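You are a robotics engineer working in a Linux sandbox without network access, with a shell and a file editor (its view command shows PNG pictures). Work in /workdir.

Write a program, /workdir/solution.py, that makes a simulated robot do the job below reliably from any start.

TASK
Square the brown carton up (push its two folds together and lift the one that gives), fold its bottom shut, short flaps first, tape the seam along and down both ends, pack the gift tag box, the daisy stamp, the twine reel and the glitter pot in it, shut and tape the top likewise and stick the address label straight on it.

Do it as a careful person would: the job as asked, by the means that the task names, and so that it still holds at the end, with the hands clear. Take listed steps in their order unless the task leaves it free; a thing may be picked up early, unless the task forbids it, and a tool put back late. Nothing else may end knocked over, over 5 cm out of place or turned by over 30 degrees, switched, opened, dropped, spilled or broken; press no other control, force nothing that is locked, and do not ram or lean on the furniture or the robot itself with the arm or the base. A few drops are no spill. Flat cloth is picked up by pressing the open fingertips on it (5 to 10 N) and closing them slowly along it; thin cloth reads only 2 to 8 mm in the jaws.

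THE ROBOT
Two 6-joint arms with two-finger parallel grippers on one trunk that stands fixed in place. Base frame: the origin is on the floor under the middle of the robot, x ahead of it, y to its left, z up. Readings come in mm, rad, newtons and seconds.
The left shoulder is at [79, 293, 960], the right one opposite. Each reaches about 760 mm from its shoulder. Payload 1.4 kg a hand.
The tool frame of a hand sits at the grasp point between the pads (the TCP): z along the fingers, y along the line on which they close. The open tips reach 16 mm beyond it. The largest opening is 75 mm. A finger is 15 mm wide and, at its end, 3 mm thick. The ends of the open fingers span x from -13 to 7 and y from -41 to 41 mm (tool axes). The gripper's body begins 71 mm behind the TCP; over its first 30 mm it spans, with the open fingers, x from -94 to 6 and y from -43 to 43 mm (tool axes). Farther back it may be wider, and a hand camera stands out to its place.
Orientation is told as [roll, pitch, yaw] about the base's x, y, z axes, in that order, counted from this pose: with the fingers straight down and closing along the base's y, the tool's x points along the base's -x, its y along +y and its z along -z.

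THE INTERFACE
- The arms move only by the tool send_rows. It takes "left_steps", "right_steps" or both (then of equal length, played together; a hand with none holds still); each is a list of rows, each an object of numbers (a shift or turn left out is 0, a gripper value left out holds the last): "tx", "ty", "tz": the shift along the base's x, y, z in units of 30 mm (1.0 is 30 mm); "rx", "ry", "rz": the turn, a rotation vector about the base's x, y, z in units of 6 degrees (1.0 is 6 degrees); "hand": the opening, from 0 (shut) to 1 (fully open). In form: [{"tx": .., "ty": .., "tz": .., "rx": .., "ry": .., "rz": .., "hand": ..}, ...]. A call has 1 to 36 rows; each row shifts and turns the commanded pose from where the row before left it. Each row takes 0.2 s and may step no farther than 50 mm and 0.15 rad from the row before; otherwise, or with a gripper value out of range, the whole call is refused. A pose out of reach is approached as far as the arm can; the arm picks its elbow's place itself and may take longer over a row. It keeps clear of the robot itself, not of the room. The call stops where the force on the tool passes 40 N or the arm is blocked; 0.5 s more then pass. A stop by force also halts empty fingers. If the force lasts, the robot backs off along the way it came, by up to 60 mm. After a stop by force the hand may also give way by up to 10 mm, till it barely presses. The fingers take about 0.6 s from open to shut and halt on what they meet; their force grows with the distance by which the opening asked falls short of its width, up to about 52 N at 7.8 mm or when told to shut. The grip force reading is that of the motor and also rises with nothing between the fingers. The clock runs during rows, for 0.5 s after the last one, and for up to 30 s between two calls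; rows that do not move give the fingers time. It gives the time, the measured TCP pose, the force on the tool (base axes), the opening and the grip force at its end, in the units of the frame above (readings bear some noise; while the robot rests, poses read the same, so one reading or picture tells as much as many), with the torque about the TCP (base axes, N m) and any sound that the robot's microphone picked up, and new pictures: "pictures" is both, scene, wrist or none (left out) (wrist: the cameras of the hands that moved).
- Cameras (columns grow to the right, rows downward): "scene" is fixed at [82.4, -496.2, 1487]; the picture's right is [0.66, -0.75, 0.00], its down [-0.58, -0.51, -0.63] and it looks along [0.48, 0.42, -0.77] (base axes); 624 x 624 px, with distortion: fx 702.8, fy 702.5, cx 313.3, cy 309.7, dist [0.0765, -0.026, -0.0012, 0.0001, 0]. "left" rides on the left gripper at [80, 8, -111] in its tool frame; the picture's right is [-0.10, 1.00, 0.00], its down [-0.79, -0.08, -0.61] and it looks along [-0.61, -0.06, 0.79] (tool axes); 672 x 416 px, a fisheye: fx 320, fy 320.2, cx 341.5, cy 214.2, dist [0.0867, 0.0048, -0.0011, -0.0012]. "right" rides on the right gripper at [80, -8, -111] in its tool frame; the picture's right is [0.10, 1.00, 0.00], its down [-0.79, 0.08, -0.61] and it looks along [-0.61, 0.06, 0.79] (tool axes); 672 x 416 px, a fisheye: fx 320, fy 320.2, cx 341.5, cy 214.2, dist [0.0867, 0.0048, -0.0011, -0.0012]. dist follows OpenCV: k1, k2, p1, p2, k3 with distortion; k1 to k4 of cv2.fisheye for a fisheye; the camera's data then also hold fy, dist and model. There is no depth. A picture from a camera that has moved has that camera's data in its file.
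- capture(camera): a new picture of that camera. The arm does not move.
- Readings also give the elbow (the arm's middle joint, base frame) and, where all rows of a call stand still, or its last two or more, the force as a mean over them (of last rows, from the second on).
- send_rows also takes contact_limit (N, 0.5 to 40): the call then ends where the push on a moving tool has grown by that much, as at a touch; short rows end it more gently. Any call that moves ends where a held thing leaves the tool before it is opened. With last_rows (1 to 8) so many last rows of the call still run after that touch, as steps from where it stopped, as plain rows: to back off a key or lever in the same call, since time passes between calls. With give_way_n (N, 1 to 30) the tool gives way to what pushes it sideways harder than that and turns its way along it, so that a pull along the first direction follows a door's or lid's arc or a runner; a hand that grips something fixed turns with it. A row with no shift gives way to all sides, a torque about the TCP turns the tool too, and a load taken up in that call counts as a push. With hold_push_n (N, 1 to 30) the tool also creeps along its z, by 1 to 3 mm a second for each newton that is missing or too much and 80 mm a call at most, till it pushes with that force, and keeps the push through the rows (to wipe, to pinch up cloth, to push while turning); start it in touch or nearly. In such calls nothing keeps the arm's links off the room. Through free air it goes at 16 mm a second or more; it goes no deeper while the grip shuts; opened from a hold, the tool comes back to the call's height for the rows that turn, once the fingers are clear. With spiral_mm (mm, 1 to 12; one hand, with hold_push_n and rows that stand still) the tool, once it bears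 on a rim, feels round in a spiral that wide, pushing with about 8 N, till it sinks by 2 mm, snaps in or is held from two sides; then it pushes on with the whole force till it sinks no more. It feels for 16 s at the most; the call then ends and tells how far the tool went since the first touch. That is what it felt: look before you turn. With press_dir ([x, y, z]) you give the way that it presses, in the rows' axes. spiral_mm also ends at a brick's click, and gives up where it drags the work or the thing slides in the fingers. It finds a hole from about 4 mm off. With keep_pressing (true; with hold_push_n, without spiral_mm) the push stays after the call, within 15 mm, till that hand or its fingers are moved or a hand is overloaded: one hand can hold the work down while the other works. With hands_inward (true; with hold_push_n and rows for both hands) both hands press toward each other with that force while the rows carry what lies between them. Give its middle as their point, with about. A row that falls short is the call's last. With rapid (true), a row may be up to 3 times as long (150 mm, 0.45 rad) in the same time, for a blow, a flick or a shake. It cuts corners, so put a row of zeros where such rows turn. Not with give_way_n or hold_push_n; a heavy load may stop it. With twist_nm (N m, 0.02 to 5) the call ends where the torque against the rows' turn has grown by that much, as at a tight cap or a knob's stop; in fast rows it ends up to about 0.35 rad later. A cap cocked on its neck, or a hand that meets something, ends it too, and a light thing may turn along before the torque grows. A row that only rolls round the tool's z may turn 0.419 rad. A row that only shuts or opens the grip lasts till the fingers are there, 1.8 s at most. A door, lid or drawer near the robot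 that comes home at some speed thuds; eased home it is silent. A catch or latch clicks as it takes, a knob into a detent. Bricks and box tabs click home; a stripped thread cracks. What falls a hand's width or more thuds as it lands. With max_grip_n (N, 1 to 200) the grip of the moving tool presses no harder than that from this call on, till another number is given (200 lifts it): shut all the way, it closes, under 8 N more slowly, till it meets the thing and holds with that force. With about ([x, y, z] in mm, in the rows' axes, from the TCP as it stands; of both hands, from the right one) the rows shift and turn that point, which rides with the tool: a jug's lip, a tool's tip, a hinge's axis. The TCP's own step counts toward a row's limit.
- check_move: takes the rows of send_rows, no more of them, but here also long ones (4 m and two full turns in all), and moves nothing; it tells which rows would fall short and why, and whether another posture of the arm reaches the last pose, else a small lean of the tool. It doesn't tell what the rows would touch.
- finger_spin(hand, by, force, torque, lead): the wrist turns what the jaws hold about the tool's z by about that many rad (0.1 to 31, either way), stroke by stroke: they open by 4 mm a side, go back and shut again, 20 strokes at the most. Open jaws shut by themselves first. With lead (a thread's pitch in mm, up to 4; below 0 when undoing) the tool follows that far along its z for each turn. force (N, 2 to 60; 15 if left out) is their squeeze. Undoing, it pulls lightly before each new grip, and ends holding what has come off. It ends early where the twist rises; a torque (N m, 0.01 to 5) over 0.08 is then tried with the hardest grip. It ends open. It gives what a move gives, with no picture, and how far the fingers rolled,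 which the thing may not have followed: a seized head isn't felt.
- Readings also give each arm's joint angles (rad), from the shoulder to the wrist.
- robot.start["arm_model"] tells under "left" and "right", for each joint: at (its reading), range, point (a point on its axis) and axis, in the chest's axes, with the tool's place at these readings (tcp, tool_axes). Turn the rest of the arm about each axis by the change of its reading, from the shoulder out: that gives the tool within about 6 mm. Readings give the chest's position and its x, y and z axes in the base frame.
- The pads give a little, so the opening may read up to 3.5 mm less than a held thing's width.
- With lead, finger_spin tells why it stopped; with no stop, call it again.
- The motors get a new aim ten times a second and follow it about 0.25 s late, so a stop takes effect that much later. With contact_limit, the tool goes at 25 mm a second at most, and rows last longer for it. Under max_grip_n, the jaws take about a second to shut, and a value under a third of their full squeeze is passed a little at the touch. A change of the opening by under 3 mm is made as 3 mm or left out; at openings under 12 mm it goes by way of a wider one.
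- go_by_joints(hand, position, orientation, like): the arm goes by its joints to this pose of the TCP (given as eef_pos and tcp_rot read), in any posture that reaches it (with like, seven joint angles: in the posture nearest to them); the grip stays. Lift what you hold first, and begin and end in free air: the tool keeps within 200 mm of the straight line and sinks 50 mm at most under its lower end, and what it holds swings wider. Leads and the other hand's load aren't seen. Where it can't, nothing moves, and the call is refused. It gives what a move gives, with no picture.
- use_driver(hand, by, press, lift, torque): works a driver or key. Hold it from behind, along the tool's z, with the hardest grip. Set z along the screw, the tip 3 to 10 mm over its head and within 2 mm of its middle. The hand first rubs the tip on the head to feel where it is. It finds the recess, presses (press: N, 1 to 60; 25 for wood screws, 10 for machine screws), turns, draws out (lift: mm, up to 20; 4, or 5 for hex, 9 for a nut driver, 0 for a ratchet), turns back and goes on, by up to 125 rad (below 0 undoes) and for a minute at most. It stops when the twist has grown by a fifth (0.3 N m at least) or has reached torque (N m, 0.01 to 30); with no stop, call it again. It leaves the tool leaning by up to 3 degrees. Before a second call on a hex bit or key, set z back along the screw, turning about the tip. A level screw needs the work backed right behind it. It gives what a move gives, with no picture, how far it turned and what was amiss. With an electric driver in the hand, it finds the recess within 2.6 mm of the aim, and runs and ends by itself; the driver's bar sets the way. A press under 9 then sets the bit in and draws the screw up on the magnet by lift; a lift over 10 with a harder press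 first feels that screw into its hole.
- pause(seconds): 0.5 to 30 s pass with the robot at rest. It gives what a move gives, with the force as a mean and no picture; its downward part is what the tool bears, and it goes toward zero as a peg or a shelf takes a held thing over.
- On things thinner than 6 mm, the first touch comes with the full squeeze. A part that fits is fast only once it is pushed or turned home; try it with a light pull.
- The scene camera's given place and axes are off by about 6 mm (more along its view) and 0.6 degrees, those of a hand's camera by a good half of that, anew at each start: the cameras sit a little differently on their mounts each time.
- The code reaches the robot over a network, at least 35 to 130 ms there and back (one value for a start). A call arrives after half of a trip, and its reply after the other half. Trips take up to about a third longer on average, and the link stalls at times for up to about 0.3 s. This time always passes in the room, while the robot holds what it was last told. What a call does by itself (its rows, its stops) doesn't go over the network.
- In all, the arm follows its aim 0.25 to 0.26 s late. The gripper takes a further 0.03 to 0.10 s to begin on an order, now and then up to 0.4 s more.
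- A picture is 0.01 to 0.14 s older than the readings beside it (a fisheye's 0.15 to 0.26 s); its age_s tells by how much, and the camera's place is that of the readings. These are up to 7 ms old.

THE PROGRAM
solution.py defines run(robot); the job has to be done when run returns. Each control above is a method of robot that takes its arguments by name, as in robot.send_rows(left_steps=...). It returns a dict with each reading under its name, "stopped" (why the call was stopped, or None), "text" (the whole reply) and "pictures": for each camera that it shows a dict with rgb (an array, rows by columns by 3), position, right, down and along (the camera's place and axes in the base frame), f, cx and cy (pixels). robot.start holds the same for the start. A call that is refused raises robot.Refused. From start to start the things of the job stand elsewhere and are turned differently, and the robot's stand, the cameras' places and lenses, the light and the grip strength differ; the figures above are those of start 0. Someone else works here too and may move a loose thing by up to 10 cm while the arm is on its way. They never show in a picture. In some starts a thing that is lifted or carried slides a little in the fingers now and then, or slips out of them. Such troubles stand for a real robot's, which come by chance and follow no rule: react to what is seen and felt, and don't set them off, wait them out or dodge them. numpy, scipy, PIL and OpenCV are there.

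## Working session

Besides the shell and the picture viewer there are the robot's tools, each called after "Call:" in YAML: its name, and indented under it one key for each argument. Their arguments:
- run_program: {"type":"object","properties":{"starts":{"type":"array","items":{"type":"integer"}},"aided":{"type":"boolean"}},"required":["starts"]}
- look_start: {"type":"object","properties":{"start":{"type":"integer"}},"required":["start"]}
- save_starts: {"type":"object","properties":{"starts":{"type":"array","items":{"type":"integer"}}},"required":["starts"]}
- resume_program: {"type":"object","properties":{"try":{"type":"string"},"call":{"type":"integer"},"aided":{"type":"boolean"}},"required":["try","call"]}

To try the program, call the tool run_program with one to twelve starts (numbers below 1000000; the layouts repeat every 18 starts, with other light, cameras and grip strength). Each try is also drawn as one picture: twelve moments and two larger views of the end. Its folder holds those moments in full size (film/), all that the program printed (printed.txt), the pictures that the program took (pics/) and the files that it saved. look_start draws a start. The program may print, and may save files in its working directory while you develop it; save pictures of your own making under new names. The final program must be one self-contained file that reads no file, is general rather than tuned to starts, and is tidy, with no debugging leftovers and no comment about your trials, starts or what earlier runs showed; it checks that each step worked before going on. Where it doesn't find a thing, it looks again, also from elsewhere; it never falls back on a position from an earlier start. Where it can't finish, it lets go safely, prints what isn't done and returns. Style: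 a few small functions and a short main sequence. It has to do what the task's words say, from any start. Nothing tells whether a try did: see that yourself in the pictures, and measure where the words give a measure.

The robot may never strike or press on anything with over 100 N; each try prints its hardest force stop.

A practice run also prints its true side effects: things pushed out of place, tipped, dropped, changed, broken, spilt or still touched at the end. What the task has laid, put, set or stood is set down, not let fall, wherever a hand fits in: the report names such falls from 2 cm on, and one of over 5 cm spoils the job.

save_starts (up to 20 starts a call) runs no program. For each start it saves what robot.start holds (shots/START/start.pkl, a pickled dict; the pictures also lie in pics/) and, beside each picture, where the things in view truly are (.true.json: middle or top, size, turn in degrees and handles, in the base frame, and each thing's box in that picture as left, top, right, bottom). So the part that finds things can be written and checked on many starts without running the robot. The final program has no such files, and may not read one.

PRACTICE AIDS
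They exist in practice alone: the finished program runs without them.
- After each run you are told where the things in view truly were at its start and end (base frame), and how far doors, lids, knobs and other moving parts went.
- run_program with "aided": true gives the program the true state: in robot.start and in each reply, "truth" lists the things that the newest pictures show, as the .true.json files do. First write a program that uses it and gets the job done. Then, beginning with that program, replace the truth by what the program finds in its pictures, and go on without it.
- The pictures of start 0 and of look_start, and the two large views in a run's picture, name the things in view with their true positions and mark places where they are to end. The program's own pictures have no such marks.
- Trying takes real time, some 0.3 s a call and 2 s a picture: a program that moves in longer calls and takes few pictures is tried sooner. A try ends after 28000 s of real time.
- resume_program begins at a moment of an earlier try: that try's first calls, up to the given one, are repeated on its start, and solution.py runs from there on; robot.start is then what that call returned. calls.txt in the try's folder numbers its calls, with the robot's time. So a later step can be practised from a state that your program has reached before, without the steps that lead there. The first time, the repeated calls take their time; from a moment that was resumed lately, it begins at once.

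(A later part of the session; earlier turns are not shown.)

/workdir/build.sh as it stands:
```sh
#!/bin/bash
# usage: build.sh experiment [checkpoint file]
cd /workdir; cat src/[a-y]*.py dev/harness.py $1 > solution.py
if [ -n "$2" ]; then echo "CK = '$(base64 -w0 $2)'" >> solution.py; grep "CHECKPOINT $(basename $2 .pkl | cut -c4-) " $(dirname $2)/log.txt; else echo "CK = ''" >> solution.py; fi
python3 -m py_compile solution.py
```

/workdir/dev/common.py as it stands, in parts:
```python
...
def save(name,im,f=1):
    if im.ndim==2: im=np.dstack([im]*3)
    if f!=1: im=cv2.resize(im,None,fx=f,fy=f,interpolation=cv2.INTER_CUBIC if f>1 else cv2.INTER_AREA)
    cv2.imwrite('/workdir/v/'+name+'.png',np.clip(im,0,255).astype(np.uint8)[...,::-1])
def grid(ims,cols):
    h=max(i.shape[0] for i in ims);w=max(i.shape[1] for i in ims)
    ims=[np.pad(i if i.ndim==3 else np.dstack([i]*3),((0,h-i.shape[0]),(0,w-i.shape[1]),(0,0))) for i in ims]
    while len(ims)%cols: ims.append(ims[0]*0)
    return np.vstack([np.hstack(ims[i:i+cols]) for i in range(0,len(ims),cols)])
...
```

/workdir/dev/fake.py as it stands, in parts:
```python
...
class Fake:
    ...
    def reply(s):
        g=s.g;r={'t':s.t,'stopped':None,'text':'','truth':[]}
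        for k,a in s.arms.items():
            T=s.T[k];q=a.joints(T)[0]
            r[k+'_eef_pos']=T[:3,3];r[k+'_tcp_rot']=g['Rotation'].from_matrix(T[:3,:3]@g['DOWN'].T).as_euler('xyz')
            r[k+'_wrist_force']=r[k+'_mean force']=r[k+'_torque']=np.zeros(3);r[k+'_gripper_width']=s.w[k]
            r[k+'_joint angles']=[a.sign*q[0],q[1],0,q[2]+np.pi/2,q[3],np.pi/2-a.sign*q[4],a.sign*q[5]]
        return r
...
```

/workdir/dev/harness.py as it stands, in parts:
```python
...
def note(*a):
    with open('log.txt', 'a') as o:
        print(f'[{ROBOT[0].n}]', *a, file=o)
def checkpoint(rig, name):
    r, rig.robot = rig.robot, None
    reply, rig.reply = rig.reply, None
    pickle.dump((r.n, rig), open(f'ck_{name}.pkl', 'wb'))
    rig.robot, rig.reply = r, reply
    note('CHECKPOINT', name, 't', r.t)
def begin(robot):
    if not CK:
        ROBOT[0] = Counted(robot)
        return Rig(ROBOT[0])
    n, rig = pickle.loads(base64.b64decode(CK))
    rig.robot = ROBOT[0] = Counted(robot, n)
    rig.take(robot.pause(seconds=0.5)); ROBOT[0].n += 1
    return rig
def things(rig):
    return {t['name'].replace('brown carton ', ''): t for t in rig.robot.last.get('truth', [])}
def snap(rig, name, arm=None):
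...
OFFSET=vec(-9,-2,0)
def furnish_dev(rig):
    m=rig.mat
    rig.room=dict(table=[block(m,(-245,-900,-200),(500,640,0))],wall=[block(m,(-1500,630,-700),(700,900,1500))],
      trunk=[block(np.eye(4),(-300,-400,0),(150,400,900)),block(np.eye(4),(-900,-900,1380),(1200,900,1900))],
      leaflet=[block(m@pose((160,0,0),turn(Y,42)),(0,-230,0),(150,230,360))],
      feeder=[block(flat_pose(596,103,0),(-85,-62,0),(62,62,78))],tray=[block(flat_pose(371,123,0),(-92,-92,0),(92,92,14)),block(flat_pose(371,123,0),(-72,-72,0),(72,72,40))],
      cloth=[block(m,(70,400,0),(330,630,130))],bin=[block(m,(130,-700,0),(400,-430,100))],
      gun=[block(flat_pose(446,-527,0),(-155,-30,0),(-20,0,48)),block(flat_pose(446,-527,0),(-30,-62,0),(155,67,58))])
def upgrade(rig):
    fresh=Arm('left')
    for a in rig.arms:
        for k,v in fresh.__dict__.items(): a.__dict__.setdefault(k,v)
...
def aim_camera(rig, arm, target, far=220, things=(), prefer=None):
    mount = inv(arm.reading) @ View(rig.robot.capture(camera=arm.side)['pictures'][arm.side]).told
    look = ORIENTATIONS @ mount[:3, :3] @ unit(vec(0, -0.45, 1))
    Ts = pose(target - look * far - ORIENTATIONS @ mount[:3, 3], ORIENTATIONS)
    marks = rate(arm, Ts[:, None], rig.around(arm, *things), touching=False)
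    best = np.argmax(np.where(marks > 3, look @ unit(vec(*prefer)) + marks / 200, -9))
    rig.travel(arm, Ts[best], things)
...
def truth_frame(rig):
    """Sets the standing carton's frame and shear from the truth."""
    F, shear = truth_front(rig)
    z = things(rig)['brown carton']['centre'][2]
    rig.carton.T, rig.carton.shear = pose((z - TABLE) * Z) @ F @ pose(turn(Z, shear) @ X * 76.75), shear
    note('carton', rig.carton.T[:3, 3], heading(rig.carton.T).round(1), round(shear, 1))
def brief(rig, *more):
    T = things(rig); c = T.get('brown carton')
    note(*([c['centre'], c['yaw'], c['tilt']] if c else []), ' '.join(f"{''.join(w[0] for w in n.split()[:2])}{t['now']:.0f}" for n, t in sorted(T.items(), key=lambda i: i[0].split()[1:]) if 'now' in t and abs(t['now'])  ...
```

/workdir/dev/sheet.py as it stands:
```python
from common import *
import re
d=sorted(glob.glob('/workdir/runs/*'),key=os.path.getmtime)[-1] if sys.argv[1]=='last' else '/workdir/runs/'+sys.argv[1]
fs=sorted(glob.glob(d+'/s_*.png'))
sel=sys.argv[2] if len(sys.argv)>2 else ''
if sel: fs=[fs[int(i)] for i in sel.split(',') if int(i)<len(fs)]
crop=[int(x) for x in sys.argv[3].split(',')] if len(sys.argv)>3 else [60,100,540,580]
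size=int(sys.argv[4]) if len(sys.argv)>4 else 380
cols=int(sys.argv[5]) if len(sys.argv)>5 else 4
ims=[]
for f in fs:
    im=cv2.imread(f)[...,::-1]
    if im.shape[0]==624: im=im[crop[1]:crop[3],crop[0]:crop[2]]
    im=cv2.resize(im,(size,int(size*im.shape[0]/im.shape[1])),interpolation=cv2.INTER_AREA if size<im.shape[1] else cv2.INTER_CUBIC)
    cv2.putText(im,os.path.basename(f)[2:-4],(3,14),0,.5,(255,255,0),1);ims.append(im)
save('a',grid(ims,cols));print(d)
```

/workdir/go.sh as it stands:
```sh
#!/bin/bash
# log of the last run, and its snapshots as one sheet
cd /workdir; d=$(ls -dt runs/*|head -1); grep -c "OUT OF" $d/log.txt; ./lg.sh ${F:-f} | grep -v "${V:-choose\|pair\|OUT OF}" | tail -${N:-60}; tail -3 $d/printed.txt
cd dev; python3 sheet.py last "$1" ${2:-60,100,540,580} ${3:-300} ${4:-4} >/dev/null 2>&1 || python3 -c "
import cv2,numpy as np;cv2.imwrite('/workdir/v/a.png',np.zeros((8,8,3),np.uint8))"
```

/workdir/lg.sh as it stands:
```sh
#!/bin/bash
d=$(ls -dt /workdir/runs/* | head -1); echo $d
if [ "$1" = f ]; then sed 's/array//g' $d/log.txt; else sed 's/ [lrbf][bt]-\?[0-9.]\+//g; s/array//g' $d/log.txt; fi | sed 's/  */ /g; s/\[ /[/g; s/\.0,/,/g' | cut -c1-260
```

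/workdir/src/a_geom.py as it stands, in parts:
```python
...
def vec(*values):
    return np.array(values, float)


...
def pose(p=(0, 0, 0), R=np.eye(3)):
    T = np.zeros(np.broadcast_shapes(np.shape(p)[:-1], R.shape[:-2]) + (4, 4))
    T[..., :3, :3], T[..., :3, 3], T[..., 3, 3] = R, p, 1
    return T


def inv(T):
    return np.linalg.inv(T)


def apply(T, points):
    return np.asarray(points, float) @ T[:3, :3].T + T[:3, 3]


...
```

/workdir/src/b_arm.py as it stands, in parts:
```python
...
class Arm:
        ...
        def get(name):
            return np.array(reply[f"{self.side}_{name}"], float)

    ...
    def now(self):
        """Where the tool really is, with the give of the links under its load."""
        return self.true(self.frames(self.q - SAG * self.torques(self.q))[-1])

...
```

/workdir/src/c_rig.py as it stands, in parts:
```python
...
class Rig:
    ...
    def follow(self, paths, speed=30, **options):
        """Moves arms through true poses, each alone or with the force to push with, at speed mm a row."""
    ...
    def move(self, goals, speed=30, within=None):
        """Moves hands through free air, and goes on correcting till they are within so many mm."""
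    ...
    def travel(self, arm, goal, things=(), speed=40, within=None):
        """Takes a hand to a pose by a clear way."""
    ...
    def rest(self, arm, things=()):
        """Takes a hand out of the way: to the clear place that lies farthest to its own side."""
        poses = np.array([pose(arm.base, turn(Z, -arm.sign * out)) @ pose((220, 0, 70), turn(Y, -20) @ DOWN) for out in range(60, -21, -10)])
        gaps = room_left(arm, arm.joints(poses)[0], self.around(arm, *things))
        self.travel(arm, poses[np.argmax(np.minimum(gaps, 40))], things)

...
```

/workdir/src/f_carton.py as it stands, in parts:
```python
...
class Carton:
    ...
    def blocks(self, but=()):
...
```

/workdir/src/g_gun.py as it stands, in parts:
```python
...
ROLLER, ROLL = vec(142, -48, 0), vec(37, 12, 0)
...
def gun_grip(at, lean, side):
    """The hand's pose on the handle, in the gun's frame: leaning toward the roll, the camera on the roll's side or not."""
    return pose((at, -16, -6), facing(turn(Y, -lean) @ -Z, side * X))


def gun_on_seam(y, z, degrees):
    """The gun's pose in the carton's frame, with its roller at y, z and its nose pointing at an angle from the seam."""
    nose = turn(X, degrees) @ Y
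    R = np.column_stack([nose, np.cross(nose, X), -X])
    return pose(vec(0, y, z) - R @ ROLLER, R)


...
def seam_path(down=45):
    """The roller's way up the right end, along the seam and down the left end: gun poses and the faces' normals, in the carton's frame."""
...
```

View /workdir/v/a.png

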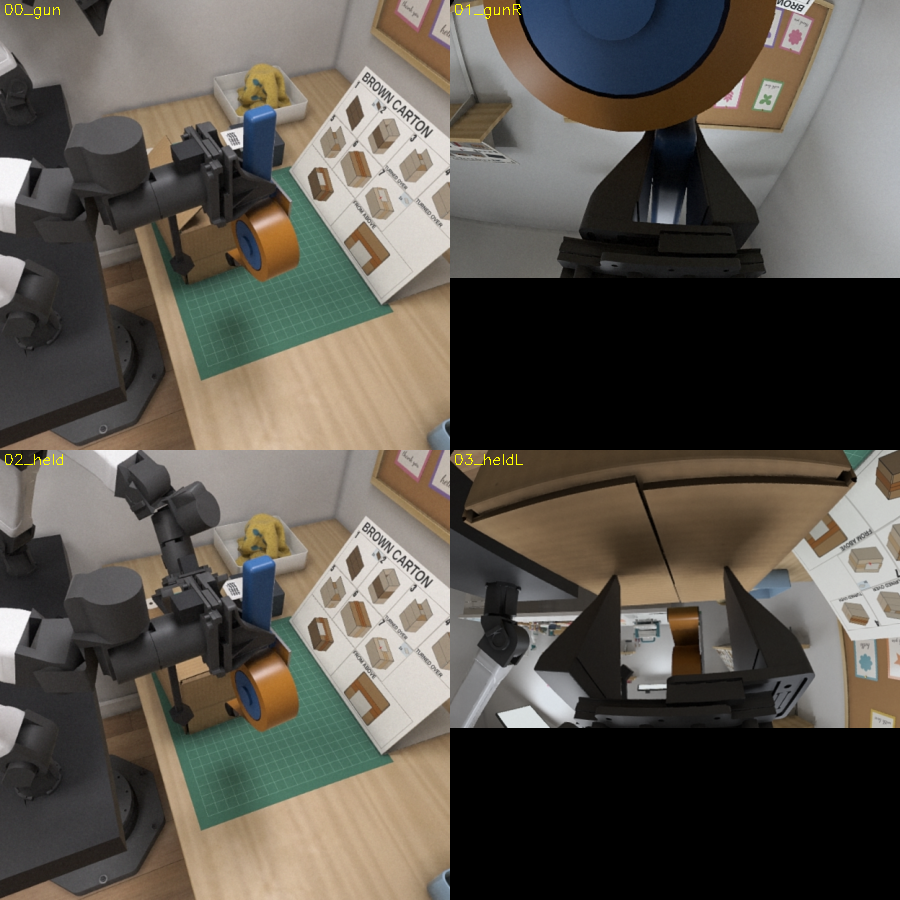

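```bash
cd /workdir; cat >> dev/harness.py <<'E'
def gunlog(rig, name, g2):
    R = rig.right; G = R.now() @ inv(g2); t = things(rig).get('blue tape gun'); C = inv(rig.carton.T)
    note(name, 'roller', apply(C @ G, ROLLER), 'gun err', t and vec(*t['centre']) + OFFSET - G[:3, 3], t and t['tilt'], 'F', R.force, rig.left.force, 'new', [(n, x['centre'], x.get('size')) for n, x in things(rig).items() if 'tape' in n and 'gun' not in n], rig.reply.get('sound'))
E
cat > dev/e6.py <<'E'

def run(robot):
    rig=begin(robot); upgrade(rig); furnish_dev(rig)
    L,R=rig.arms
    carton=rig.carton; C=carton.T
    g2=gun_grip(-42,0,1)
    P,N=seam_path(); P=C@P@g2; N=N@C[:3,:3].T
    rig.move({R:P[0]},speed=15,within=2)
    gunlog(rig,'pre',g2)
    for k in range(1,9):
        push=-8*N[k]
        rig.follow({R:[(P[k],push)],L:[(L.goal,-0.6*push*(1,1,0)-22*Z)]},speed=6)
        brief(rig); gunlog(rig,k,g2)
        if k in (1,3,6,8): snap(rig,f'k{k}')
        if k in (6,8): snap(rig,f'k{k}L',L)
    checkpoint(rig,'half')
E
./build.sh dev/e6.py runs/053_start16/ck_held.pkl; cd dev; python3 fake.py
```

```text
[232] CHECKPOINT held t 367.6
pre roller [   1.9 -147.    18.3] gun err None None F [0. 0. 0.] [0. 0. 0.] new [] None
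1 roller [-15.6 -45.7   6. ] gun err None None F [0. 0. 0.] [0. 0. 0.] new [] None
2 roller [-15.1 -45.7  38.5] gun err None None F [0. 0. 0.] [0. 0. 0.] new [] None
3 roller [-11.8 -46.2  62.5] gun err None None F [0. 0. 0.] [0. 0. 0.] new [] None
4 roller [-26.9 -52.8  26.3] gun err None None F [0. 0. 0.] [0. 0. 0.] new [] None
5 roller [-36.8 -73.5   5.7] gun err None None F [0. 0. 0.] [0. 0. 0.] new [] None
6 roller [ -46.  -103.5   -3.4] gun err None None F [0. 0. 0.] [0. 0. 0.] new [] None
7 roller [-39.8 -70.1   1. ] gun err None None F [0. 0. 0.] [0. 0. 0.] new [] None
8 roller [-34.  -24.4   4.2] gun err None None F [0. 0. 0.] [0. 0. 0.] new [] None
robot time 17.1 cpu 0.2965421676635742 bad 0
```

Call:
resume_program:
  try: "runs/053_start16"
  call: 232
  aided: true

```text
start 16: the program ran to its end; ended at 392 s after 21 calls; force stops 0; side effects: carton back bottom is still touched; order gun is still touched; picture: runs/054_start16/film.png
truly, at the start (base frame, mm): brown carton middle [425.0, -140.0, 742.0], turned -90.0 degrees; gift tag box middle [422.0, 160.0, 758.0], turned -90.0 degrees; brown carton inside top [380.0, -140.0, 818.0], turned -90.0 degrees; daisy stamp middle [338.0, 83.0, 756.0], turned -90.0 degrees; twine reel middle [338.0, 167.0, 761.0], turned -90.0 degrees; glitter pot middle [422.0, 75.0, 761.0], turned -90.0 degrees; address label middle [579.0, 105.0, 815.0], turned -90.0 degrees; brown carton left bottom flap middle [340.0, -110.0, 748.0], turned to 0.0 degrees (shut 90.0, open 0.0); brown carton front bottom flap middle [336.0, -140.0, 742.0], turned to 0.0 degrees (shut 90.0, open 0.0); picking tray middle [380.0, 125.0, 746.0], turned -90.0 degrees; brown carton left wall middle [425.0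, -110.0, 748.0], turned to 2.0 degrees (shut 90.0, open 0.0); brown carton back bottom flap middle [336.0, -290.0, 751.0], turned to 0.0 degrees (shut 90.0, open 0.0); brown carton left top flap middle [510.0, -110.0, 748.0], turned to 0.0 degrees (shut 90.0, open 0.0); brown carton back wall middle [425.0, -290.0, 751.0], turned to 178.0 degrees (shut 90.0, open 0.0); brown carton front top flap middle [514.0, -140.0, 742.0], turned to 0.0 degrees (shut 90.0, open 0.0); brown carton right bottom flap middle [340.0, -320.0, 744.0], turned to -0.0 degrees (shut 90.0, open 0.0)
truly, at the end (base frame, mm): brown carton middle [307.0, -125.0, 866.0], turned -85.0 degrees; gift tag box middle [422.0, 160.0, 758.0], turned -90.0 degrees; brown carton inside top [383.0, -118.0, 911.0], turned -85.0 degrees; twine reel middle [338.0, 167.0, 761.0], turned -90.0 degrees; address label middle [579.0, 105.0, 815.0], turned -90.0 degrees; brown carton back bottom flap middle [422.0, -119.0, 917.0], turned to 90.3 degrees (shut 90.0, open 0.0); brown carton left bottom flap middle [376.0, -52.0, 913.0], turned to 90.0 degrees (shut 90.0, open 0.0); brown carton front bottom flap middle [345.0, -121.0, 917.0], turned to 90.3 degrees (shut 90.0, open 0.0); blue tape gun middle [384.0, -155.0, 1078.0], turned -87.0 degrees; brown carton right bottom flap middle [391.0, -188.0, 913.0], turned to 90.1 degrees (shut 90.0, open 0.0); brown carton back wall middle [460.0, -115.0, 866.0], turned to 91.7 degrees (shut 90.0, open 0.0); brown carton left wall middle [374.0, -14.0, 866.0], turned to 88.3 degrees (shut 90.0, open 0.0); brown carton right wall middle [394.0, -226.0, 866.0], turned to 88.3 degrees (shut 90.0, open 0.0); brown carton left top flap middle [374.0, -13.0, 782.0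], turned to -1.2 degrees (shut 90.0, open 0.0); brown carton back top flap middle [459.0, -115.0, 778.0], turned to 2.5 degrees (shut 90.0, open 0.0); brown carton front top flap middle [307.0, -125.0, 778.0], turned to -0.3 degrees (shut 90.0, open 0.0)
truly, parts that move: brown carton left bottom flap turns from 90 (shut) to 0 (open) degrees: 0 at the start, 0 to 90 on the way, 90 at the end; brown carton front bottom flap turns from 90 (shut) to 0 (open) degrees: 0 at the start, 0 to 90.3 on the way, 90.3 at the end; brown carton left wall turns from 90 (shut) to 0 (open) degrees: 2 at the start, 2 to 88.3 on the way, 88.3 at the end; brown carton back bottom flap turns from 90 (shut) to 0 (open) degrees: 0 at the start, 0 to 90.3 on the way, 90.3 at the end; brown carton left top flap turns from 90 (shut) to 0 (open) degrees: 0 at the start, -1.2 to 0 on the way, -1.2 at the end; brown carton back wall turns from 90 (shut) to 0 (open) degrees: 178 at the start, 91.7 to 178 on the way, 91.7 at the end; brown carton front top flap turns from 90 (shut) to 0 (open) degrees: 0 at the start, -0.3 to 1.1 on the way, -0.3 at the end; brown carton right bottom flap turns from 90 (shut) to 0 (open) degrees: -0 at the start, -0 to 90.2 on the way, 90.1 at the end
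```

```bash
cd /workdir; V="choose\|k[0-9]" ./go.sh "" 100,100,460,460 420 3; grep -o "|.*" runs/054*/trace.txt | cut -c1-200 | sort | uniq -c
```

```text
0
/workdir/runs/054_start16
[237] pre roller [0. -146.3 8.3] gun err [4.1 -1.9 3. ] 94 F [0.4 0.8 -7.6] [-0.2 0.4 24. ] new [] None
[238] [306, -125, 866.0] -84.0 90 lb90 fb90 bb90 rb90 bt3 lw88
[238] 1 roller [0.5 -119.6 10. ] gun err [3.6 -2.6 3.4] 93 F [0.6 -10.3 -7.2] [-2.6 4.5 23.3] new [] None
[240] [306, -125, 866.0] -84.0 90 lb90 fb90 bb90 rb90 lw88
[240] 2 roller [-5.3 -119.7 24.6] gun err [4.1 -3.1 3.6] 92 F [1. -8.7 -8.3] [-2.2 5.5 22. ] new [] None
[241] [306, -125, 866.0] -84.0 90 lb90 fb90 bb90 rb90 lw88
[241] 3 roller [0.1 -73.7 65. ] gun err [3.3 -0.7 4.1] 95 F [-0.2 -0.4 -5.7] [-1.9 3.1 22.2] new [] None
[243] [306, -125, 866.0] -84.0 90 lb90 fb90 bb90 rb90 lw88
[243] 4 roller [-5.9 -52.6 61.8] gun err [2.7 0.6 1.8] 93 F [-1.5 -0.5 -1.9] [-1.4 3.5 23.2] new [] None
[244] [306, -125, 866.0] -84.0 90 lb90 fb90 bb90 rb90 lw88
[244] 5 roller [0.6 -65.7 62.6] gun err [2.9 -0.4 1.2] 93 F [-2.4 -1.5 -1.3] [-0.2 1.9 23.3] new [] None
[245] [306, -125, 866.0] -84.0 90 lb90 fb90 bb90 rb90 lw88
[245] 6 roller [0.8 -96.2 64.2] gun err [3. -2. 0.9] 92 F [-1.7 -1.1 1.6] [0.8 -1.5 23.8] new [] None
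[249] [306, -125, 866.0] -84.0 90 lb90 fb90 bb90 rb90 lw88
[249] 7 roller [-1.8 -87. 64.9] gun err [3.2 -2.9 -0.1] 92 F [-0.6 -3.3 1.4] [0.8 -0.6 24. ] new [] None
[250] [307, -125, 866.0] -85.0 90 bb90 fb90 lb90 rb90 lw88
[250] 8 roller [-10.1 -65.2 62.5] gun err [3.4 -2.4 3.2] 93 F [-0.2 0.2 -0.3] [-0.4 0. 2.4] new [] None
[253] CHECKPOINT half t 391.7
      1 | heard: rip | stops so far: 1 | stopped in row 10 (left hand): the arm was blocked (hand on something outside); the commanded pose is now the measured one
```

View /workdir/v/a.png

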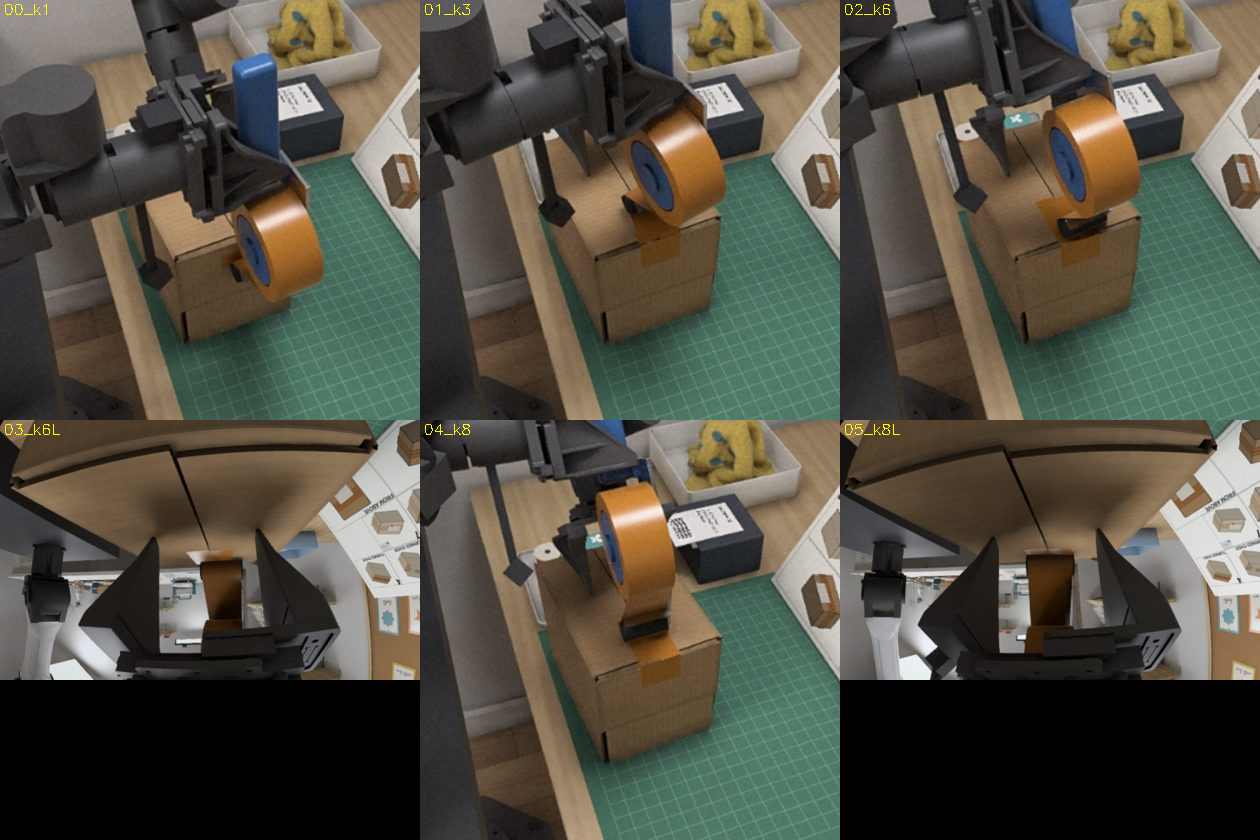

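```bash
cd /workdir; grep -v "pause\|capture" runs/054*/trace.txt | cut -c1-330 | tail -9; cd dev; python3 - <<'E'
from common import *
d='/workdir/runs/054_start16/'
ims=[cv2.resize(cv2.imread(d+f)[...,::-1][b:b+140,a:a+140],(420,420),interpolation=cv2.INTER_CUBIC) for f,a,b in (('s_01_k3.png',230,220),('s_02_k6.png',230,220),('s_04_k8.png',230,220))]
fs=sorted(glob.glob(d+'film/*'));im=cv2.imread(fs[-1])[...,::-1];print(im.shape,fs[-2:])
ims+=[cv2.resize(cv2.imread(f)[...,::-1][:,im.shape[1]//2-im.shape[0]//2:][:,:im.shape[0]],(420,420)) for f in fs[-3:]]
save('a',grid(ims,3))
E
```

```text
237 t=373.3 send_rows [('right_steps', 1)] stopped=None R [420.4, -291.3, 1046.4] F[0.4, 0.8, -7.6] w21.8 
238 t=375.0 send_rows [('right_steps', 5), ('left_steps', 5)] stopped=None L [373.8, -98.6, 928.0] F[-2.6, 4.5, 23.3] w73.6 R [418.4, -265.9, 1046.8] F[0.6, -10.3, -7.2] w21.8 heard: rip
240 t=376.7 send_rows [('right_steps', 4), ('left_steps', 4)] stopped=None L [373.8, -98.6, 928.2] F[-2.2, 5.5, 22.0] w73.6 R [416.5, -264.7, 1062.1] F[1.0, -8.7, -8.3] w21.8 
241 t=378.4 send_rows [('right_steps', 5), ('left_steps', 5)] stopped=None L [373.9, -98.8, 928.2] F[-1.9, 3.1, 22.2] w73.6 R [413.7, -226.3, 1101.5] F[-0.2, -0.4, -5.7] w21.8 heard: rip
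243 t=380.1 send_rows [('right_steps', 4), ('left_steps', 4)] stopped=None L [373.9, -98.6, 928.1] F[-1.4, 3.5, 23.2] w73.6 R [410.0, -199.7, 1096.4] F[-1.5, -0.5, -1.9] w21.8 heard: snap, rip
244 t=381.5 send_rows [('right_steps', 4), ('left_steps', 4)] stopped=None L [374.3, -97.8, 928.4] F[-0.2, 1.9, 23.3] w73.6 R [412.0, -190.8, 1099.0] F[-2.4, -1.5, -1.3] w21.8 heard: rip
245 t=383.0 send_rows [('right_steps', 4), ('left_steps', 4)] stopped=None L [375.8, -95.9, 927.6] F[0.8, -1.5, 23.8] w73.6 R [412.9, -190.8, 1098.5] F[-1.7, -1.1, 1.6] w21.8 heard: rip
249 t=387.0 send_rows [('right_steps', 9), ('left_steps', 9)] stopped=None L [375.8, -95.9, 927.5] F[0.8, -0.6, 24.0] w73.6 R [408.8, -151.8, 1094.1] F[-0.6, -3.3, 1.4] w21.8 
250 t=390.4 send_rows [('right_steps', 10), ('left_steps', 10)] stopped=stopped in row 10 (left hand): the arm was blocked (hand on something outside); the commanded pose is now the measured one L [382.6, -104.4, 943.8] F[-0.4, 0.0, 2.4] w74.4 R [405.5, -120.7, 1093.2] F[-0.2, 0.2, -0.3] w21.8 the left forearm leant on something
(400, 640, 3) ['/workdir/runs/054_start16/film/10_391s.png', '/workdir/runs/054_start16/film/11_392s.png']
```

View /workdir/v/a.png

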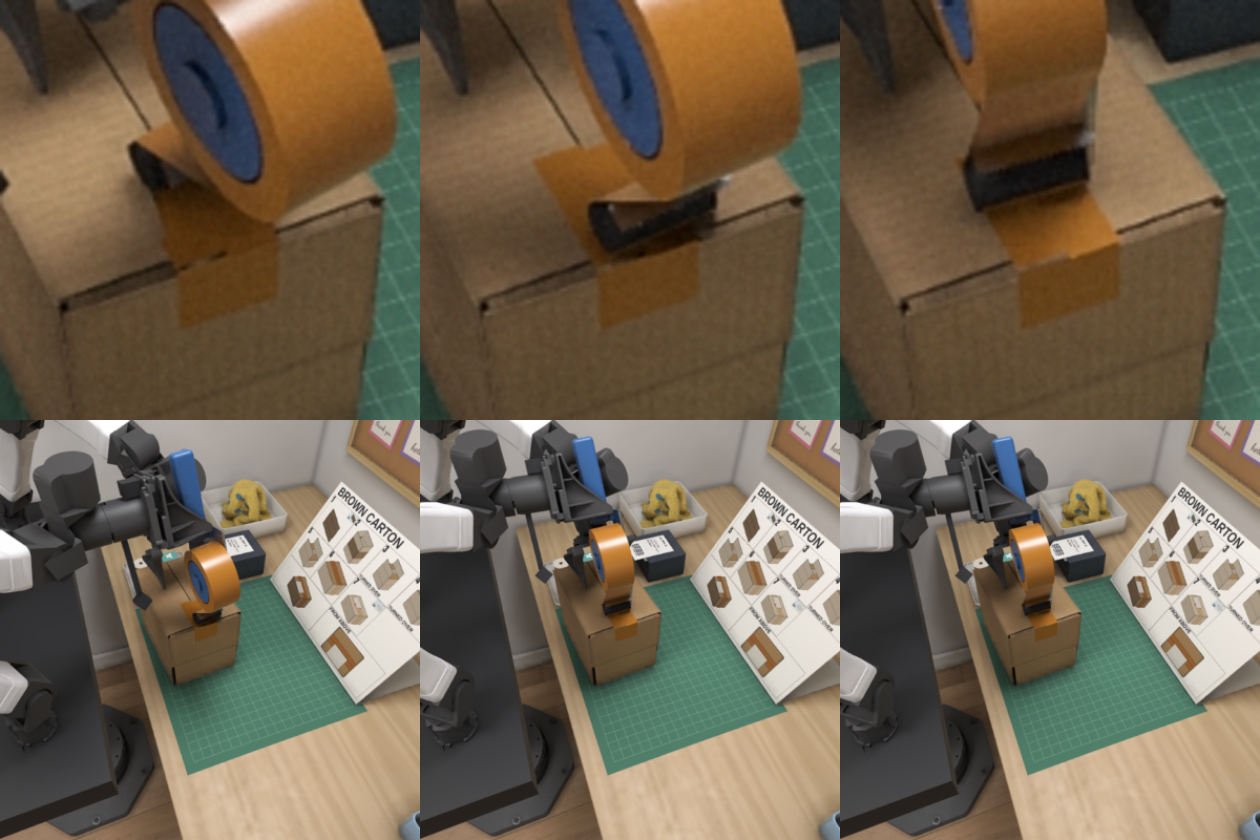

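```bash
cd /workdir; cat >> dev/harness.py <<'E'
def heard(rig):
    return ''.join(l[6:] for l in rig.reply['text'].split('\n') if l.startswith('heard:'))
def gunlog(rig, name, g2):
    R = rig.right; G = inv(rig.carton.T) @ R.now() @ inv(g2); c = things(rig).get('brown carton')
    note(name, 'roller', apply(G, ROLLER), 'th %.0f' % (np.degrees(np.arctan2(G[2, 0], G[1, 0])) % 360), 'F', R.force, c and (c['centre'], c['yaw'], c['tilt']), heard(rig))
def roll_to(rig, g2, y, z, th, fy, fz, left=None, speed=6):
    C = rig.carton.T; L, R = rig.arms
    paths = {R: [(C @ gun_on_seam(y, z, th) @ g2, C[:3, :3] @ vec(0, fy, fz))]}
    if left is not None: paths[L] = [(L.goal, C[:3, :3] @ vec(0, -0.6 * fy, -left))]
    s = rig.follow(paths, speed=speed)
    gunlog(rig, f'({y},{z},{th},{fy},{fz}){s or ""}', g2)
E
cat > dev/e6.py <<'E'

def run(robot):
    rig=begin(robot); upgrade(rig); furnish_dev(rig)
    L,R=rig.arms
    carton=rig.carton; C=carton.T
    g2=gun_grip(-42,0,1)
    rig.move({R:C@gun_on_seam(-140,5,265)@g2},speed=15,within=2)
    note(list(rig.reply))
    for a in ((-121,5,264,0,0),(-120,5,264,2,0),(-120,5,264,4,0),(-120,25,260,4,1),(-120,45,254,3,1),(-120,58,248,1.5,1),(-112,66,244,1,0),(-100,65,240,1,-3),(-90,65,240,1,-7)):
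        roll_to(rig,g2,*a,left=22)
    snap(rig,'corner')
    rig.follow({L:[L.goal]},speed=10)
    rig.move({L:L.goal@pose(-60*Z)})
    rig.rest(L,carton.blocks())
    gunlog(rig,'alone',g2)
    checkpoint(rig,'corner')
    for a in ((-70,65,235,1,-7),(-40,65,230,1,-7),(0,65,225,1,-7),(40,65,220,1,-7),(80,65,210,1,-7),(100,65,200,1,-6)):
        roll_to(rig,g2,*a)
    snap(rig,'along')
    checkpoint(rig,'along')
E
./build.sh dev/e6.py runs/053_start16/ck_held.pkl; cd dev; python3 fake.py | tail -2
```

```text
[232] CHECKPOINT held t 367.6
(100,65,200,1,-6) roller [-24.2 130.4  -4.3] th 209 F [0. 0. 0.] None 
robot time 36.300000000000004 cpu 0.47968435287475586 bad 0
```

Call:
resume_program:
  try: "runs/053_start16"
  call: 232
  aided: true

```text
start 16: the program ran to its end; ended at 408 s after 24 calls; force stops 0; side effects: order gun is still touched; picture: runs/055_start16/film.png
truly, at the start (base frame, mm): brown carton middle [425.0, -140.0, 742.0], turned -90.0 degrees; gift tag box middle [422.0, 160.0, 758.0], turned -90.0 degrees; brown carton inside top [380.0, -140.0, 818.0], turned -90.0 degrees; daisy stamp middle [338.0, 83.0, 756.0], turned -90.0 degrees; twine reel middle [338.0, 167.0, 761.0], turned -90.0 degrees; glitter pot middle [422.0, 75.0, 761.0], turned -90.0 degrees; address label middle [579.0, 105.0, 815.0], turned -90.0 degrees; brown carton left bottom flap middle [340.0, -110.0, 748.0], turned to 0.0 degrees (shut 90.0, open 0.0); brown carton front bottom flap middle [336.0, -140.0, 742.0], turned to 0.0 degrees (shut 90.0, open 0.0); picking tray middle [380.0, 125.0, 746.0], turned -90.0 degrees; brown carton left wall middle [425.0, -110.0, 748.0], turned to 2.0 degrees (shut 90.0, open 0.0); brown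 carton back bottom flap middle [336.0, -290.0, 751.0], turned to 0.0 degrees (shut 90.0, open 0.0); brown carton left top flap middle [510.0, -110.0, 748.0], turned to 0.0 degrees (shut 90.0, open 0.0); brown carton back wall middle [425.0, -290.0, 751.0], turned to 178.0 degrees (shut 90.0, open 0.0); brown carton front top flap middle [514.0, -140.0, 742.0], turned to 0.0 degrees (shut 90.0, open 0.0); brown carton right bottom flap middle [340.0, -320.0, 744.0], turned to -0.0 degrees (shut 90.0, open 0.0)
truly, at the end (base frame, mm): brown carton middle [303.0, -131.0, 866.0], turned -84.0 degrees; gift tag box middle [422.0, 160.0, 758.0], turned -90.0 degrees; brown carton inside top [379.0, -123.0, 911.0], turned -84.0 degrees; twine reel middle [338.0, 167.0, 761.0], turned -90.0 degrees; glitter pot middle [422.0, 75.0, 761.0], turned -90.0 degrees; address label middle [579.0, 105.0, 815.0], turned -90.0 degrees; blue tape gun middle [364.0, 105.0, 1007.0], turned -78.0 degrees; brown carton left wall middle [368.0, -19.0, 866.0], turned to 88.2 degrees (shut 90.0, open 0.0); brown carton left bottom flap middle [371.0, -57.0, 913.0], turned to 90.0 degrees (shut 90.0, open 0.0); picking tray middle [380.0, 125.0, 746.0], turned -90.0 degrees; brown carton left top flap middle [368.0, -18.0, 782.0], turned to -1.2 degrees (shut 90.0, open 0.0); brown carton front bottom flap middle [341.0, -127.0, 917.0], turned to 90.3 degrees (shut 90.0, open 0.0); brown carton back bottom flap middle [418.0, -124.0, 917.0], turned to 90.3 degrees (shut 90.0, open 0.0); brown carton back wall middle [456.0, -120.0, 866.0], turned to 91.8 degrees (shut 90.0, open 0.0); label feeder middle [605.0, 105.0, 777.0], turned -90.0 degrees; brown carton right bottom flap middle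 [388.0, -194.0, 913.0], turned to 90.0 degrees (shut 90.0, open 0.0)
truly, parts that move: brown carton left bottom flap turns from 90 (shut) to 0 (open) degrees: 0 at the start, 0 to 90 on the way, 90 at the end; brown carton front bottom flap turns from 90 (shut) to 0 (open) degrees: 0 at the start, 0 to 90.3 on the way, 90.3 at the end; brown carton left wall turns from 90 (shut) to 0 (open) degrees: 2 at the start, 2 to 88.3 on the way, 88.2 at the end; brown carton back bottom flap turns from 90 (shut) to 0 (open) degrees: 0 at the start, 0 to 90.3 on the way, 90.3 at the end; brown carton left top flap turns from 90 (shut) to 0 (open) degrees: 0 at the start, -1.2 to 0 on the way, -1.2 at the end; brown carton back wall turns from 90 (shut) to 0 (open) degrees: 178 at the start, 91.7 to 178 on the way, 91.8 at the end; brown carton front top flap turns from 90 (shut) to 0 (open) degrees: 0 at the start, 0 to 1.5 on the way, 1.5 at the end; brown carton right bottom flap turns from 90 (shut) to 0 (open) degrees: -0 at the start, -0 to 90.1 on the way, 90 at the end
```

```bash
cd /workdir; V="choose" ./go.sh "" 100,100,460,460 420 3
```

```text
0
/workdir/runs/055_start16
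[236] ['stopped', 'text', 't', 'left_eef_pos', 'left_tcp_rot', 'left_wrist_force', 'left_torque', 'left_gripper_width', 'left_grasp_force', 'left_joint angles', 'left_elbow', 'right_eef_pos', 'right_tcp_rot', 'right_wrist_force', 'right_torque', 'right_gripper
[237] (-121,5,264,0,0) roller [0.2 -122.5 6.7] th 264 F [-0.9 -1.1 -4.9] ([306, -125, 866.0], -84, 90) 
[238] (-120,5,264,2,0) roller [0.1 -121.6 6.6] th 264 F [0. -5.1 -6.6] ([306, -125, 866.0], -84, 90) 
[239] (-120,5,264,4,0) roller [-0.4 -122. 6.1] th 264 F [3.3 -5. -3.8] ([306, -125, 866.0], -84, 90) rip
[240] (-120,25,260,4,1) roller [1.8 -122.2 28.3] th 260 F [-0.6 -4.9 -8.1] ([306, -125, 866.0], -84, 90) rip
[241] (-120,45,254,3,1) roller [10.7 -108.5 59.6] th 255 F [-1.7 -2.7 -4.4] ([306, -125, 866.0], -84, 90) 
[242] (-120,58,248,1.5,1) roller [7.7 -108.1 64.1] th 250 F [-1.6 -2.8 -5.9] ([306, -125, 866.0], -84, 90) 
[243] (-112,66,244,1,0) roller [3. -102.7 64.7] th 245 F [-4.1 -3. -7.5] ([306, -125, 866.0], -84, 90) 
[244] (-100,65,240,1,-3) roller [1.2 -91.6 63.1] th 241 F [-1.8 -2.1 -3.2] ([306, -125, 866.0], -84, 90) 
[245] (-90,65,240,1,-7) roller [2.2 -84.8 64.3] th 241 F [-2. -2.8 1.3] ([306, -125, 866.0], -84, 90) rip
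[246] corner ([306, -125, 866.0], -84, 90) lb90 fb90 bb90 rb90 lt-1 ft0 rt1 bw92 lw88 rw88 | L [369.5 -106. 920.8] [0. 0.6 23.2] R [397.2 -139.9 1109.3] [-2. -2.8 1.3]
[249] alone roller [2.1 -84.3 64.4] th 241 F [-1.1 -2.2 1.9] ([306, -125, 866.0], -84, 90) 
[249] CHECKPOINT corner t 393.4
[250] (-70,65,235,1,-7) roller [1.7 -63.8 64.1] th 236 F [-1.5 -5.2 2. ] ([306, -125, 866.0], -84, 90) rip
[251] (-40,65,230,1,-7) roller [2.5 -35.7 64.9] th 231 F [-0.9 -3.5 3. ] ([306, -125, 866.0], -84, 90) rip
[252] (0,65,225,1,-7) roller [3.3 4.2 65. ] th 226 F [-1.6 -3.7 2. ] ([306, -125, 866.0], -84, 90) rip, rip
[253] (40,65,220,1,-7) roller [3.8 47.7 65.1] th 222 F [-0.2 -4. 2.4] ([306, -125, 866.0], -84, 90) rip
[254] (80,65,210,1,-7) roller [4.4 84.1 65.9] th 211 F [-1.2 -8. 3.3] ([306, -125, 866.0], -84, 90) 
[255] (100,65,200,1,-6) roller [4.6 117.8 37.1] th 206 F [0. -3.4 -2.7] ([303, -131, 866.0], -84, 90) snap
[256] along ([303, -131, 866.0], -84, 90) lb90 fb90 bb90 rb90 lt-1 bt0 ft2 lw88 bw92 | L [286.4 300.6 1015.1] [1.6 0.2 1.1] R [365.4 152.7 1012.8] [0. -3.4 -2.7]
[256] CHECKPOINT along t 408.0
```

View /workdir/v/a.png

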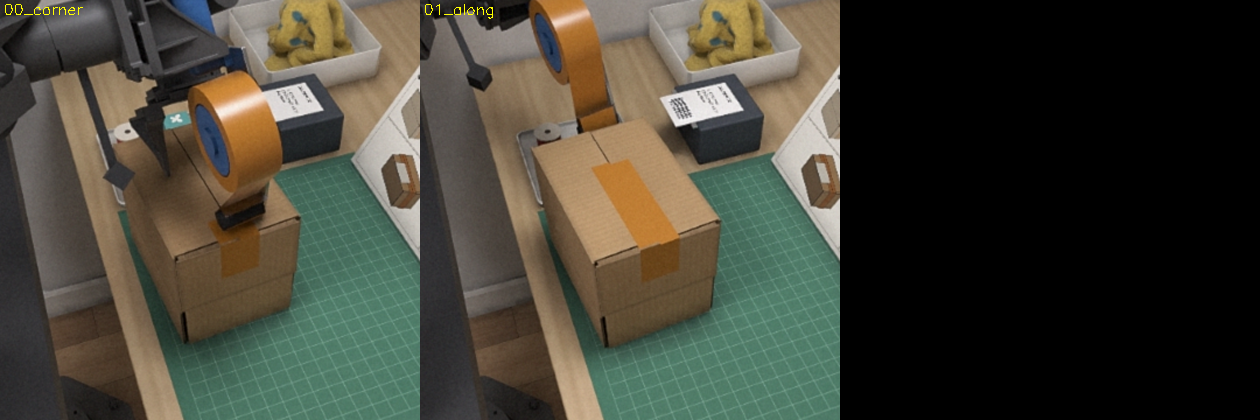

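```bash
cd /workdir; cat > dev/e6.py <<'E'

def run(robot):
    rig=begin(robot); upgrade(rig); furnish_dev(rig)
    L,R=rig.arms
    carton=rig.carton; C=carton.T
    g2=gun_grip(-42,0,1)
    for a in ((-40,65,238,1,-7),(20,65,236,1,-7),(60,65,234,1,-7),(85,65,232,1,-7),(97,65,231,1,-5),(102,65,230,0,-3)):
        roll_to(rig,g2,*a)
    snap(rig,'along')
    checkpoint(rig,'along')
    for a in ((108,64,229,0,-1.5),(114,61,228,0,-1),(118,54,228,-.5,-.5),(119,42,228,-1,-1),(119,28,228,-1.5,-1),(119,14,228,-2,-1),(119,6,228,-3,-1)):
        roll_to(rig,g2,*a)
    snap(rig,'down')
    for a in ((119,6,236,-2,0),(119,6,244,-2,0),(119,6,252,-2,0),(119,6,262,-2,0),(119,6,272,-2,0),(160,10,272,0,0),(170,110,250,0,0)):
        roll_to(rig,g2,*a)
    snap(rig,'cut')
    rig.travel(R,pose((0,-200,60))@C@gun_on_seam(-140,40,265)@g2,carton.blocks())
    truth_frame(rig)
    aim_camera(rig,L,apply(carton.T,(0,108,20)),230,carton.blocks(),(0,-1,-0.8))
    snap(rig,'end',L)
E
./build.sh dev/e6.py runs/055_start16/ck_corner.pkl; cd dev; python3 fake.py | tail -2
```

```text
[249] CHECKPOINT corner t 393.4
(170,110,250,0,0) roller [ 10.2 165.2 142.2] th 251 F [0. 0. 0.] None 
robot time 38.199999999999996 cpu 0.3513936996459961 bad 0
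```

Call:
resume_program:
  try: "runs/055_start16"
  call: 249
  aided: true

```text
start 16: the program ran to its end; ended at 443 s after 30 calls; force stops 0; side effects: order gun is still touched; picture: runs/056_start16/film.png
truly, at the start (base frame, mm): brown carton middle [425.0, -140.0, 742.0], turned -90.0 degrees; gift tag box middle [422.0, 160.0, 758.0], turned -90.0 degrees; brown carton inside top [380.0, -140.0, 818.0], turned -90.0 degrees; daisy stamp middle [338.0, 83.0, 756.0], turned -90.0 degrees; twine reel middle [338.0, 167.0, 761.0], turned -90.0 degrees; glitter pot middle [422.0, 75.0, 761.0], turned -90.0 degrees; address label middle [579.0, 105.0, 815.0], turned -90.0 degrees; brown carton left bottom flap middle [340.0, -110.0, 748.0], turned to 0.0 degrees (shut 90.0, open 0.0); brown carton front bottom flap middle [336.0, -140.0, 742.0], turned to 0.0 degrees (shut 90.0, open 0.0); picking tray middle [380.0, 125.0, 746.0], turned -90.0 degrees; brown carton left wall middle [425.0, -110.0, 748.0], turned to 2.0 degrees (shut 90.0, open 0.0); brown carton back bottom flap middle [336.0, -290.0, 751.0], turned to 0.0 degrees (shut 90.0, open 0.0); brown carton left top flap middle [510.0, -110.0, 748.0], turned to 0.0 degrees (shut 90.0, open 0.0); brown carton back wall middle [425.0, -290.0, 751.0], turned to 178.0 degrees (shut 90.0, open 0.0); brown carton front top flap middle [514.0, -140.0, 742.0], turned to 0.0 degrees (shut 90.0, open 0.0); brown carton right bottom flap middle [340.0, -320.0, 744.0], turned to -0.0 degrees (shut 90.0, open 0.0)
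truly, at the end (base frame, mm): brown carton middle [308.0, -169.0, 866.0], turned -82.0 degrees; gift tag box middle [422.0, 160.0, 758.0], turned -90.0 degrees; brown carton inside top [384.0, -159.0, 911.0], turned -82.0 degrees; daisy stamp middle [338.0, 83.0, 756.0], turned -90.0 degrees; twine reel middle [338.0, 167.0, 761.0], turned -90.0 degrees; glitter pot middle [422.0, 75.0, 761.0], turned -90.0 degrees; address label middle [579.0, 105.0, 815.0], turned -90.0 degrees; blue tape gun middle [404.0, -496.0, 1114.0], turned -35.0 degrees; brown carton left bottom flap middle [375.0, -93.0, 913.0], turned to 90.0 degrees (shut 90.0, open 0.0); brown carton left wall middle [371.0, -55.0, 866.0], turned to 88.2 degrees (shut 90.0, open 0.0); brown carton front bottom flap middle [346.0, -164.0, 917.0], turned to 90.3 degrees (shut 90.0, open 0.0); brown carton back bottom flap middle [423.0, -158.0, 917.0], turned to 90.1 degrees (shut 90.0, open 0.0); brown carton left top flap middle [371.0, -55.0, 782.0], turned to -1.1 degrees (shut 90.0, open 0.0); brown carton back wall middle [461.0, -153.0, 866.0], turned to 91.8 degrees (shut 90.0, open 0.0); brown carton back top flap middle [460.0, -154.0, 778.0], turned to 1.3 degrees (shut 90.0, open 0.0); brown carton front top flap middle [308.0, -169.0, 778.0], turned to 0.2 degrees (shut 90.0, open 0.0)
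truly, parts that move: brown carton left bottom flap turns from 90 (shut) to 0 (open) degrees: 0 at the start, 0 to 90 on the way, 90 at the end; brown carton front bottom flap turns from 90 (shut) to 0 (open) degrees: 0 at the start, 0 to 90.3 on the way, 90.3 at the end; brown carton left wall turns from 90 (shut) to 0 (open) degrees: 2 at the start, 2 to 88.3 on the way, 88.2 at the end; brown carton back bottom flap turns from 90 (shut) to 0 (open) degrees: 0 at the start, 0 to 90.3 on the way, 90.1 at the end; brown carton left top flap turns from 90 (shut) to 0 (open) degrees: 0 at the start, -1.2 to 0 on the way, -1.1 at the end; brown carton back wall turns from 90 (shut) to 0 (open) degrees: 178 at the start, 91.7 to 178 on the way, 91.8 at the end; brown carton front top flap turns from 90 (shut) to 0 (open) degrees: 0 at the start, 0 to 0.3 on the way, 0.2 at the end; brown carton right bottom flap turns from 90 (shut) to 0 (open) degrees: -0 at the start, -0 to 90.1 on the way, 90 at the end
```

```bash
cd /workdir; V="choose" ./go.sh "" 100,100,460,460 420 2
```

```text
0
/workdir/runs/056_start16
[251] (-40,65,238,1,-7) roller [2.2 -33.3 64.1] th 239 F [0.9 -2.6 2. ] ([306, -125, 866.0], -84, 90) rip, rip
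[252] (20,65,236,1,-7) roller [2. 27.6 64.3] th 237 F [-1.2 -3.7 3.2] ([306, -125, 866.0], -84, 90) rip, rip
[253] (60,65,234,1,-7) roller [2.5 68.8 64.6] th 236 F [-2.2 -6.4 0.9] ([306, -125, 866.0], -84, 90) rip
[254] (85,65,232,1,-7) roller [1.8 92.7 64.5] th 233 F [-3.7 -6.7 1.7] ([306, -125, 866.0], -84, 90) rip
[255] (97,65,231,1,-5) roller [2.5 105. 63.9] th 233 F [-1.6 -7.3 -1.1] ([306, -125, 866.0], -84, 90) 
[256] (102,65,230,0,-3) roller [-0.8 106. 54.5] th 231 F [-2.2 -5.2 -4.4] ([305, -135, 866.0], -84, 90) 
[257] along ([305, -135, 866.0], -84, 90) lb90 fb90 bb90 rb90 lt-1 bt2 ft0 lw88 bw92 rw88 | L [286.4 300.6 1015.1] [0.7 -0.5 0.8] R [373.5 79.8 1085.4] [-2.2 -5.2 -4.4]
[257] CHECKPOINT along t 406.8
[258] (108,64,229,0,-1.5) roller [-0.6 106.9 59.9] th 229 F [-3.1 -5.2 -4.9] ([305, -135, 866.0], -84, 90) 
[259] (114,61,228,0,-1) roller [0.7 112.5 59.7] th 228 F [-1. -4.1 -4. ] ([305, -135, 866.0], -84, 90) 
[260] (118,54,228,-0.5,-0.5) roller [-0.5 110.3 55.4] th 227 F [-0.7 -4. -4.4] ([305, -135, 866.0], -84, 90) 
[261] (119,42,228,-1,-1) roller [-1.7 108.7 45.2] th 226 F [0.8 -0.6 -2.1] ([305, -137, 866.0], -84, 90) 
[262] (119,28,228,-1.5,-1) roller [-2.2 106.8 30.6] th 226 F [0.6 -0.8 -4.4] ([305, -139, 866.0], -84, 90) 
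[263] (119,14,228,-2,-1) roller [-4.6 102. 17. ] th 225 F [0.5 2.9 -2. ] ([306, -145, 866.0], -83, 90) 
[264] (119,6,228,-3,-1) roller [-7.4 93.1 9.8] th 223 F [0.5 2. -2.2] ([306, -153, 866.0], -83, 90) 
[265] down ([306, -153, 866.0], -83, 90) lb90 bb90 fb90 rb90 lt-1 bt1 ft0 lw88 bw92 | L [286.4 300.6 1015.1] [1.4 0.9 0.9] R [373. 86.7 1026.6] [0.5 2. -2.2]
[266] (119,6,236,-2,0) roller [-5.3 95.9 6.8] th 231 F [1.5 4.1 -4.3] ([306, -154, 866.0], -83, 90) 
[267] (119,6,244,-2,0) roller [-4.2 96.3 5.9] th 239 F [1. 2.8 -4.5] ([306, -155, 866.0], -83, 90) 
[268] (119,6,252,-2,0) roller [-2.9 95.4 4.1] th 247 F [2. 5.6 -3.4] ([307, -160, 866.0], -83, 90) snap
[269] (119,6,262,-2,0) roller [-0.6 100.5 5.7] th 259 F [1.1 4.4 -2.7] ([308, -168, 866.0], -82, 90) 
[270] (119,6,272,-2,0) roller [6. 109.8 13.9] th 271 F [1. 4.4 -3.1] ([308, -169, 866.0], -82, 90) 
[271] (160,10,272,0,0) roller [-0.5 155.4 9.5] th 271 F [-2.1 -4.2 -5.5] ([308, -169, 866.0], -82, 90) 
[272] (170,110,250,0,0) roller [1. 168.5 112.4] th 250 F [-1. -4.8 -5.3] ([308, -169, 866.0], -82, 90) 
[273] cut ([308, -169, 866.0], -82, 90) lb90 bb90 fb90 rb90 lt-1 lw88 bw92 | L [286. 300.6 1014.5] [0.9 -0.5 1. ] R [373.8 82.3 1165.2] [-1. -4.8 -5.3]
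[275] carton [375.3 -162.7 866. ] 8.0 -1.8
[279] end ([308, -169, 866.0], -82, 90) lb90 fb90 bb90 lt-1 bt1 ft0 lw88 bw92 | L [357.3 -14. 978.6] [-2. 2.2 -0.5] R [411.7 -472.8 1154. ] [2.8 -0.6 -3.8]
```

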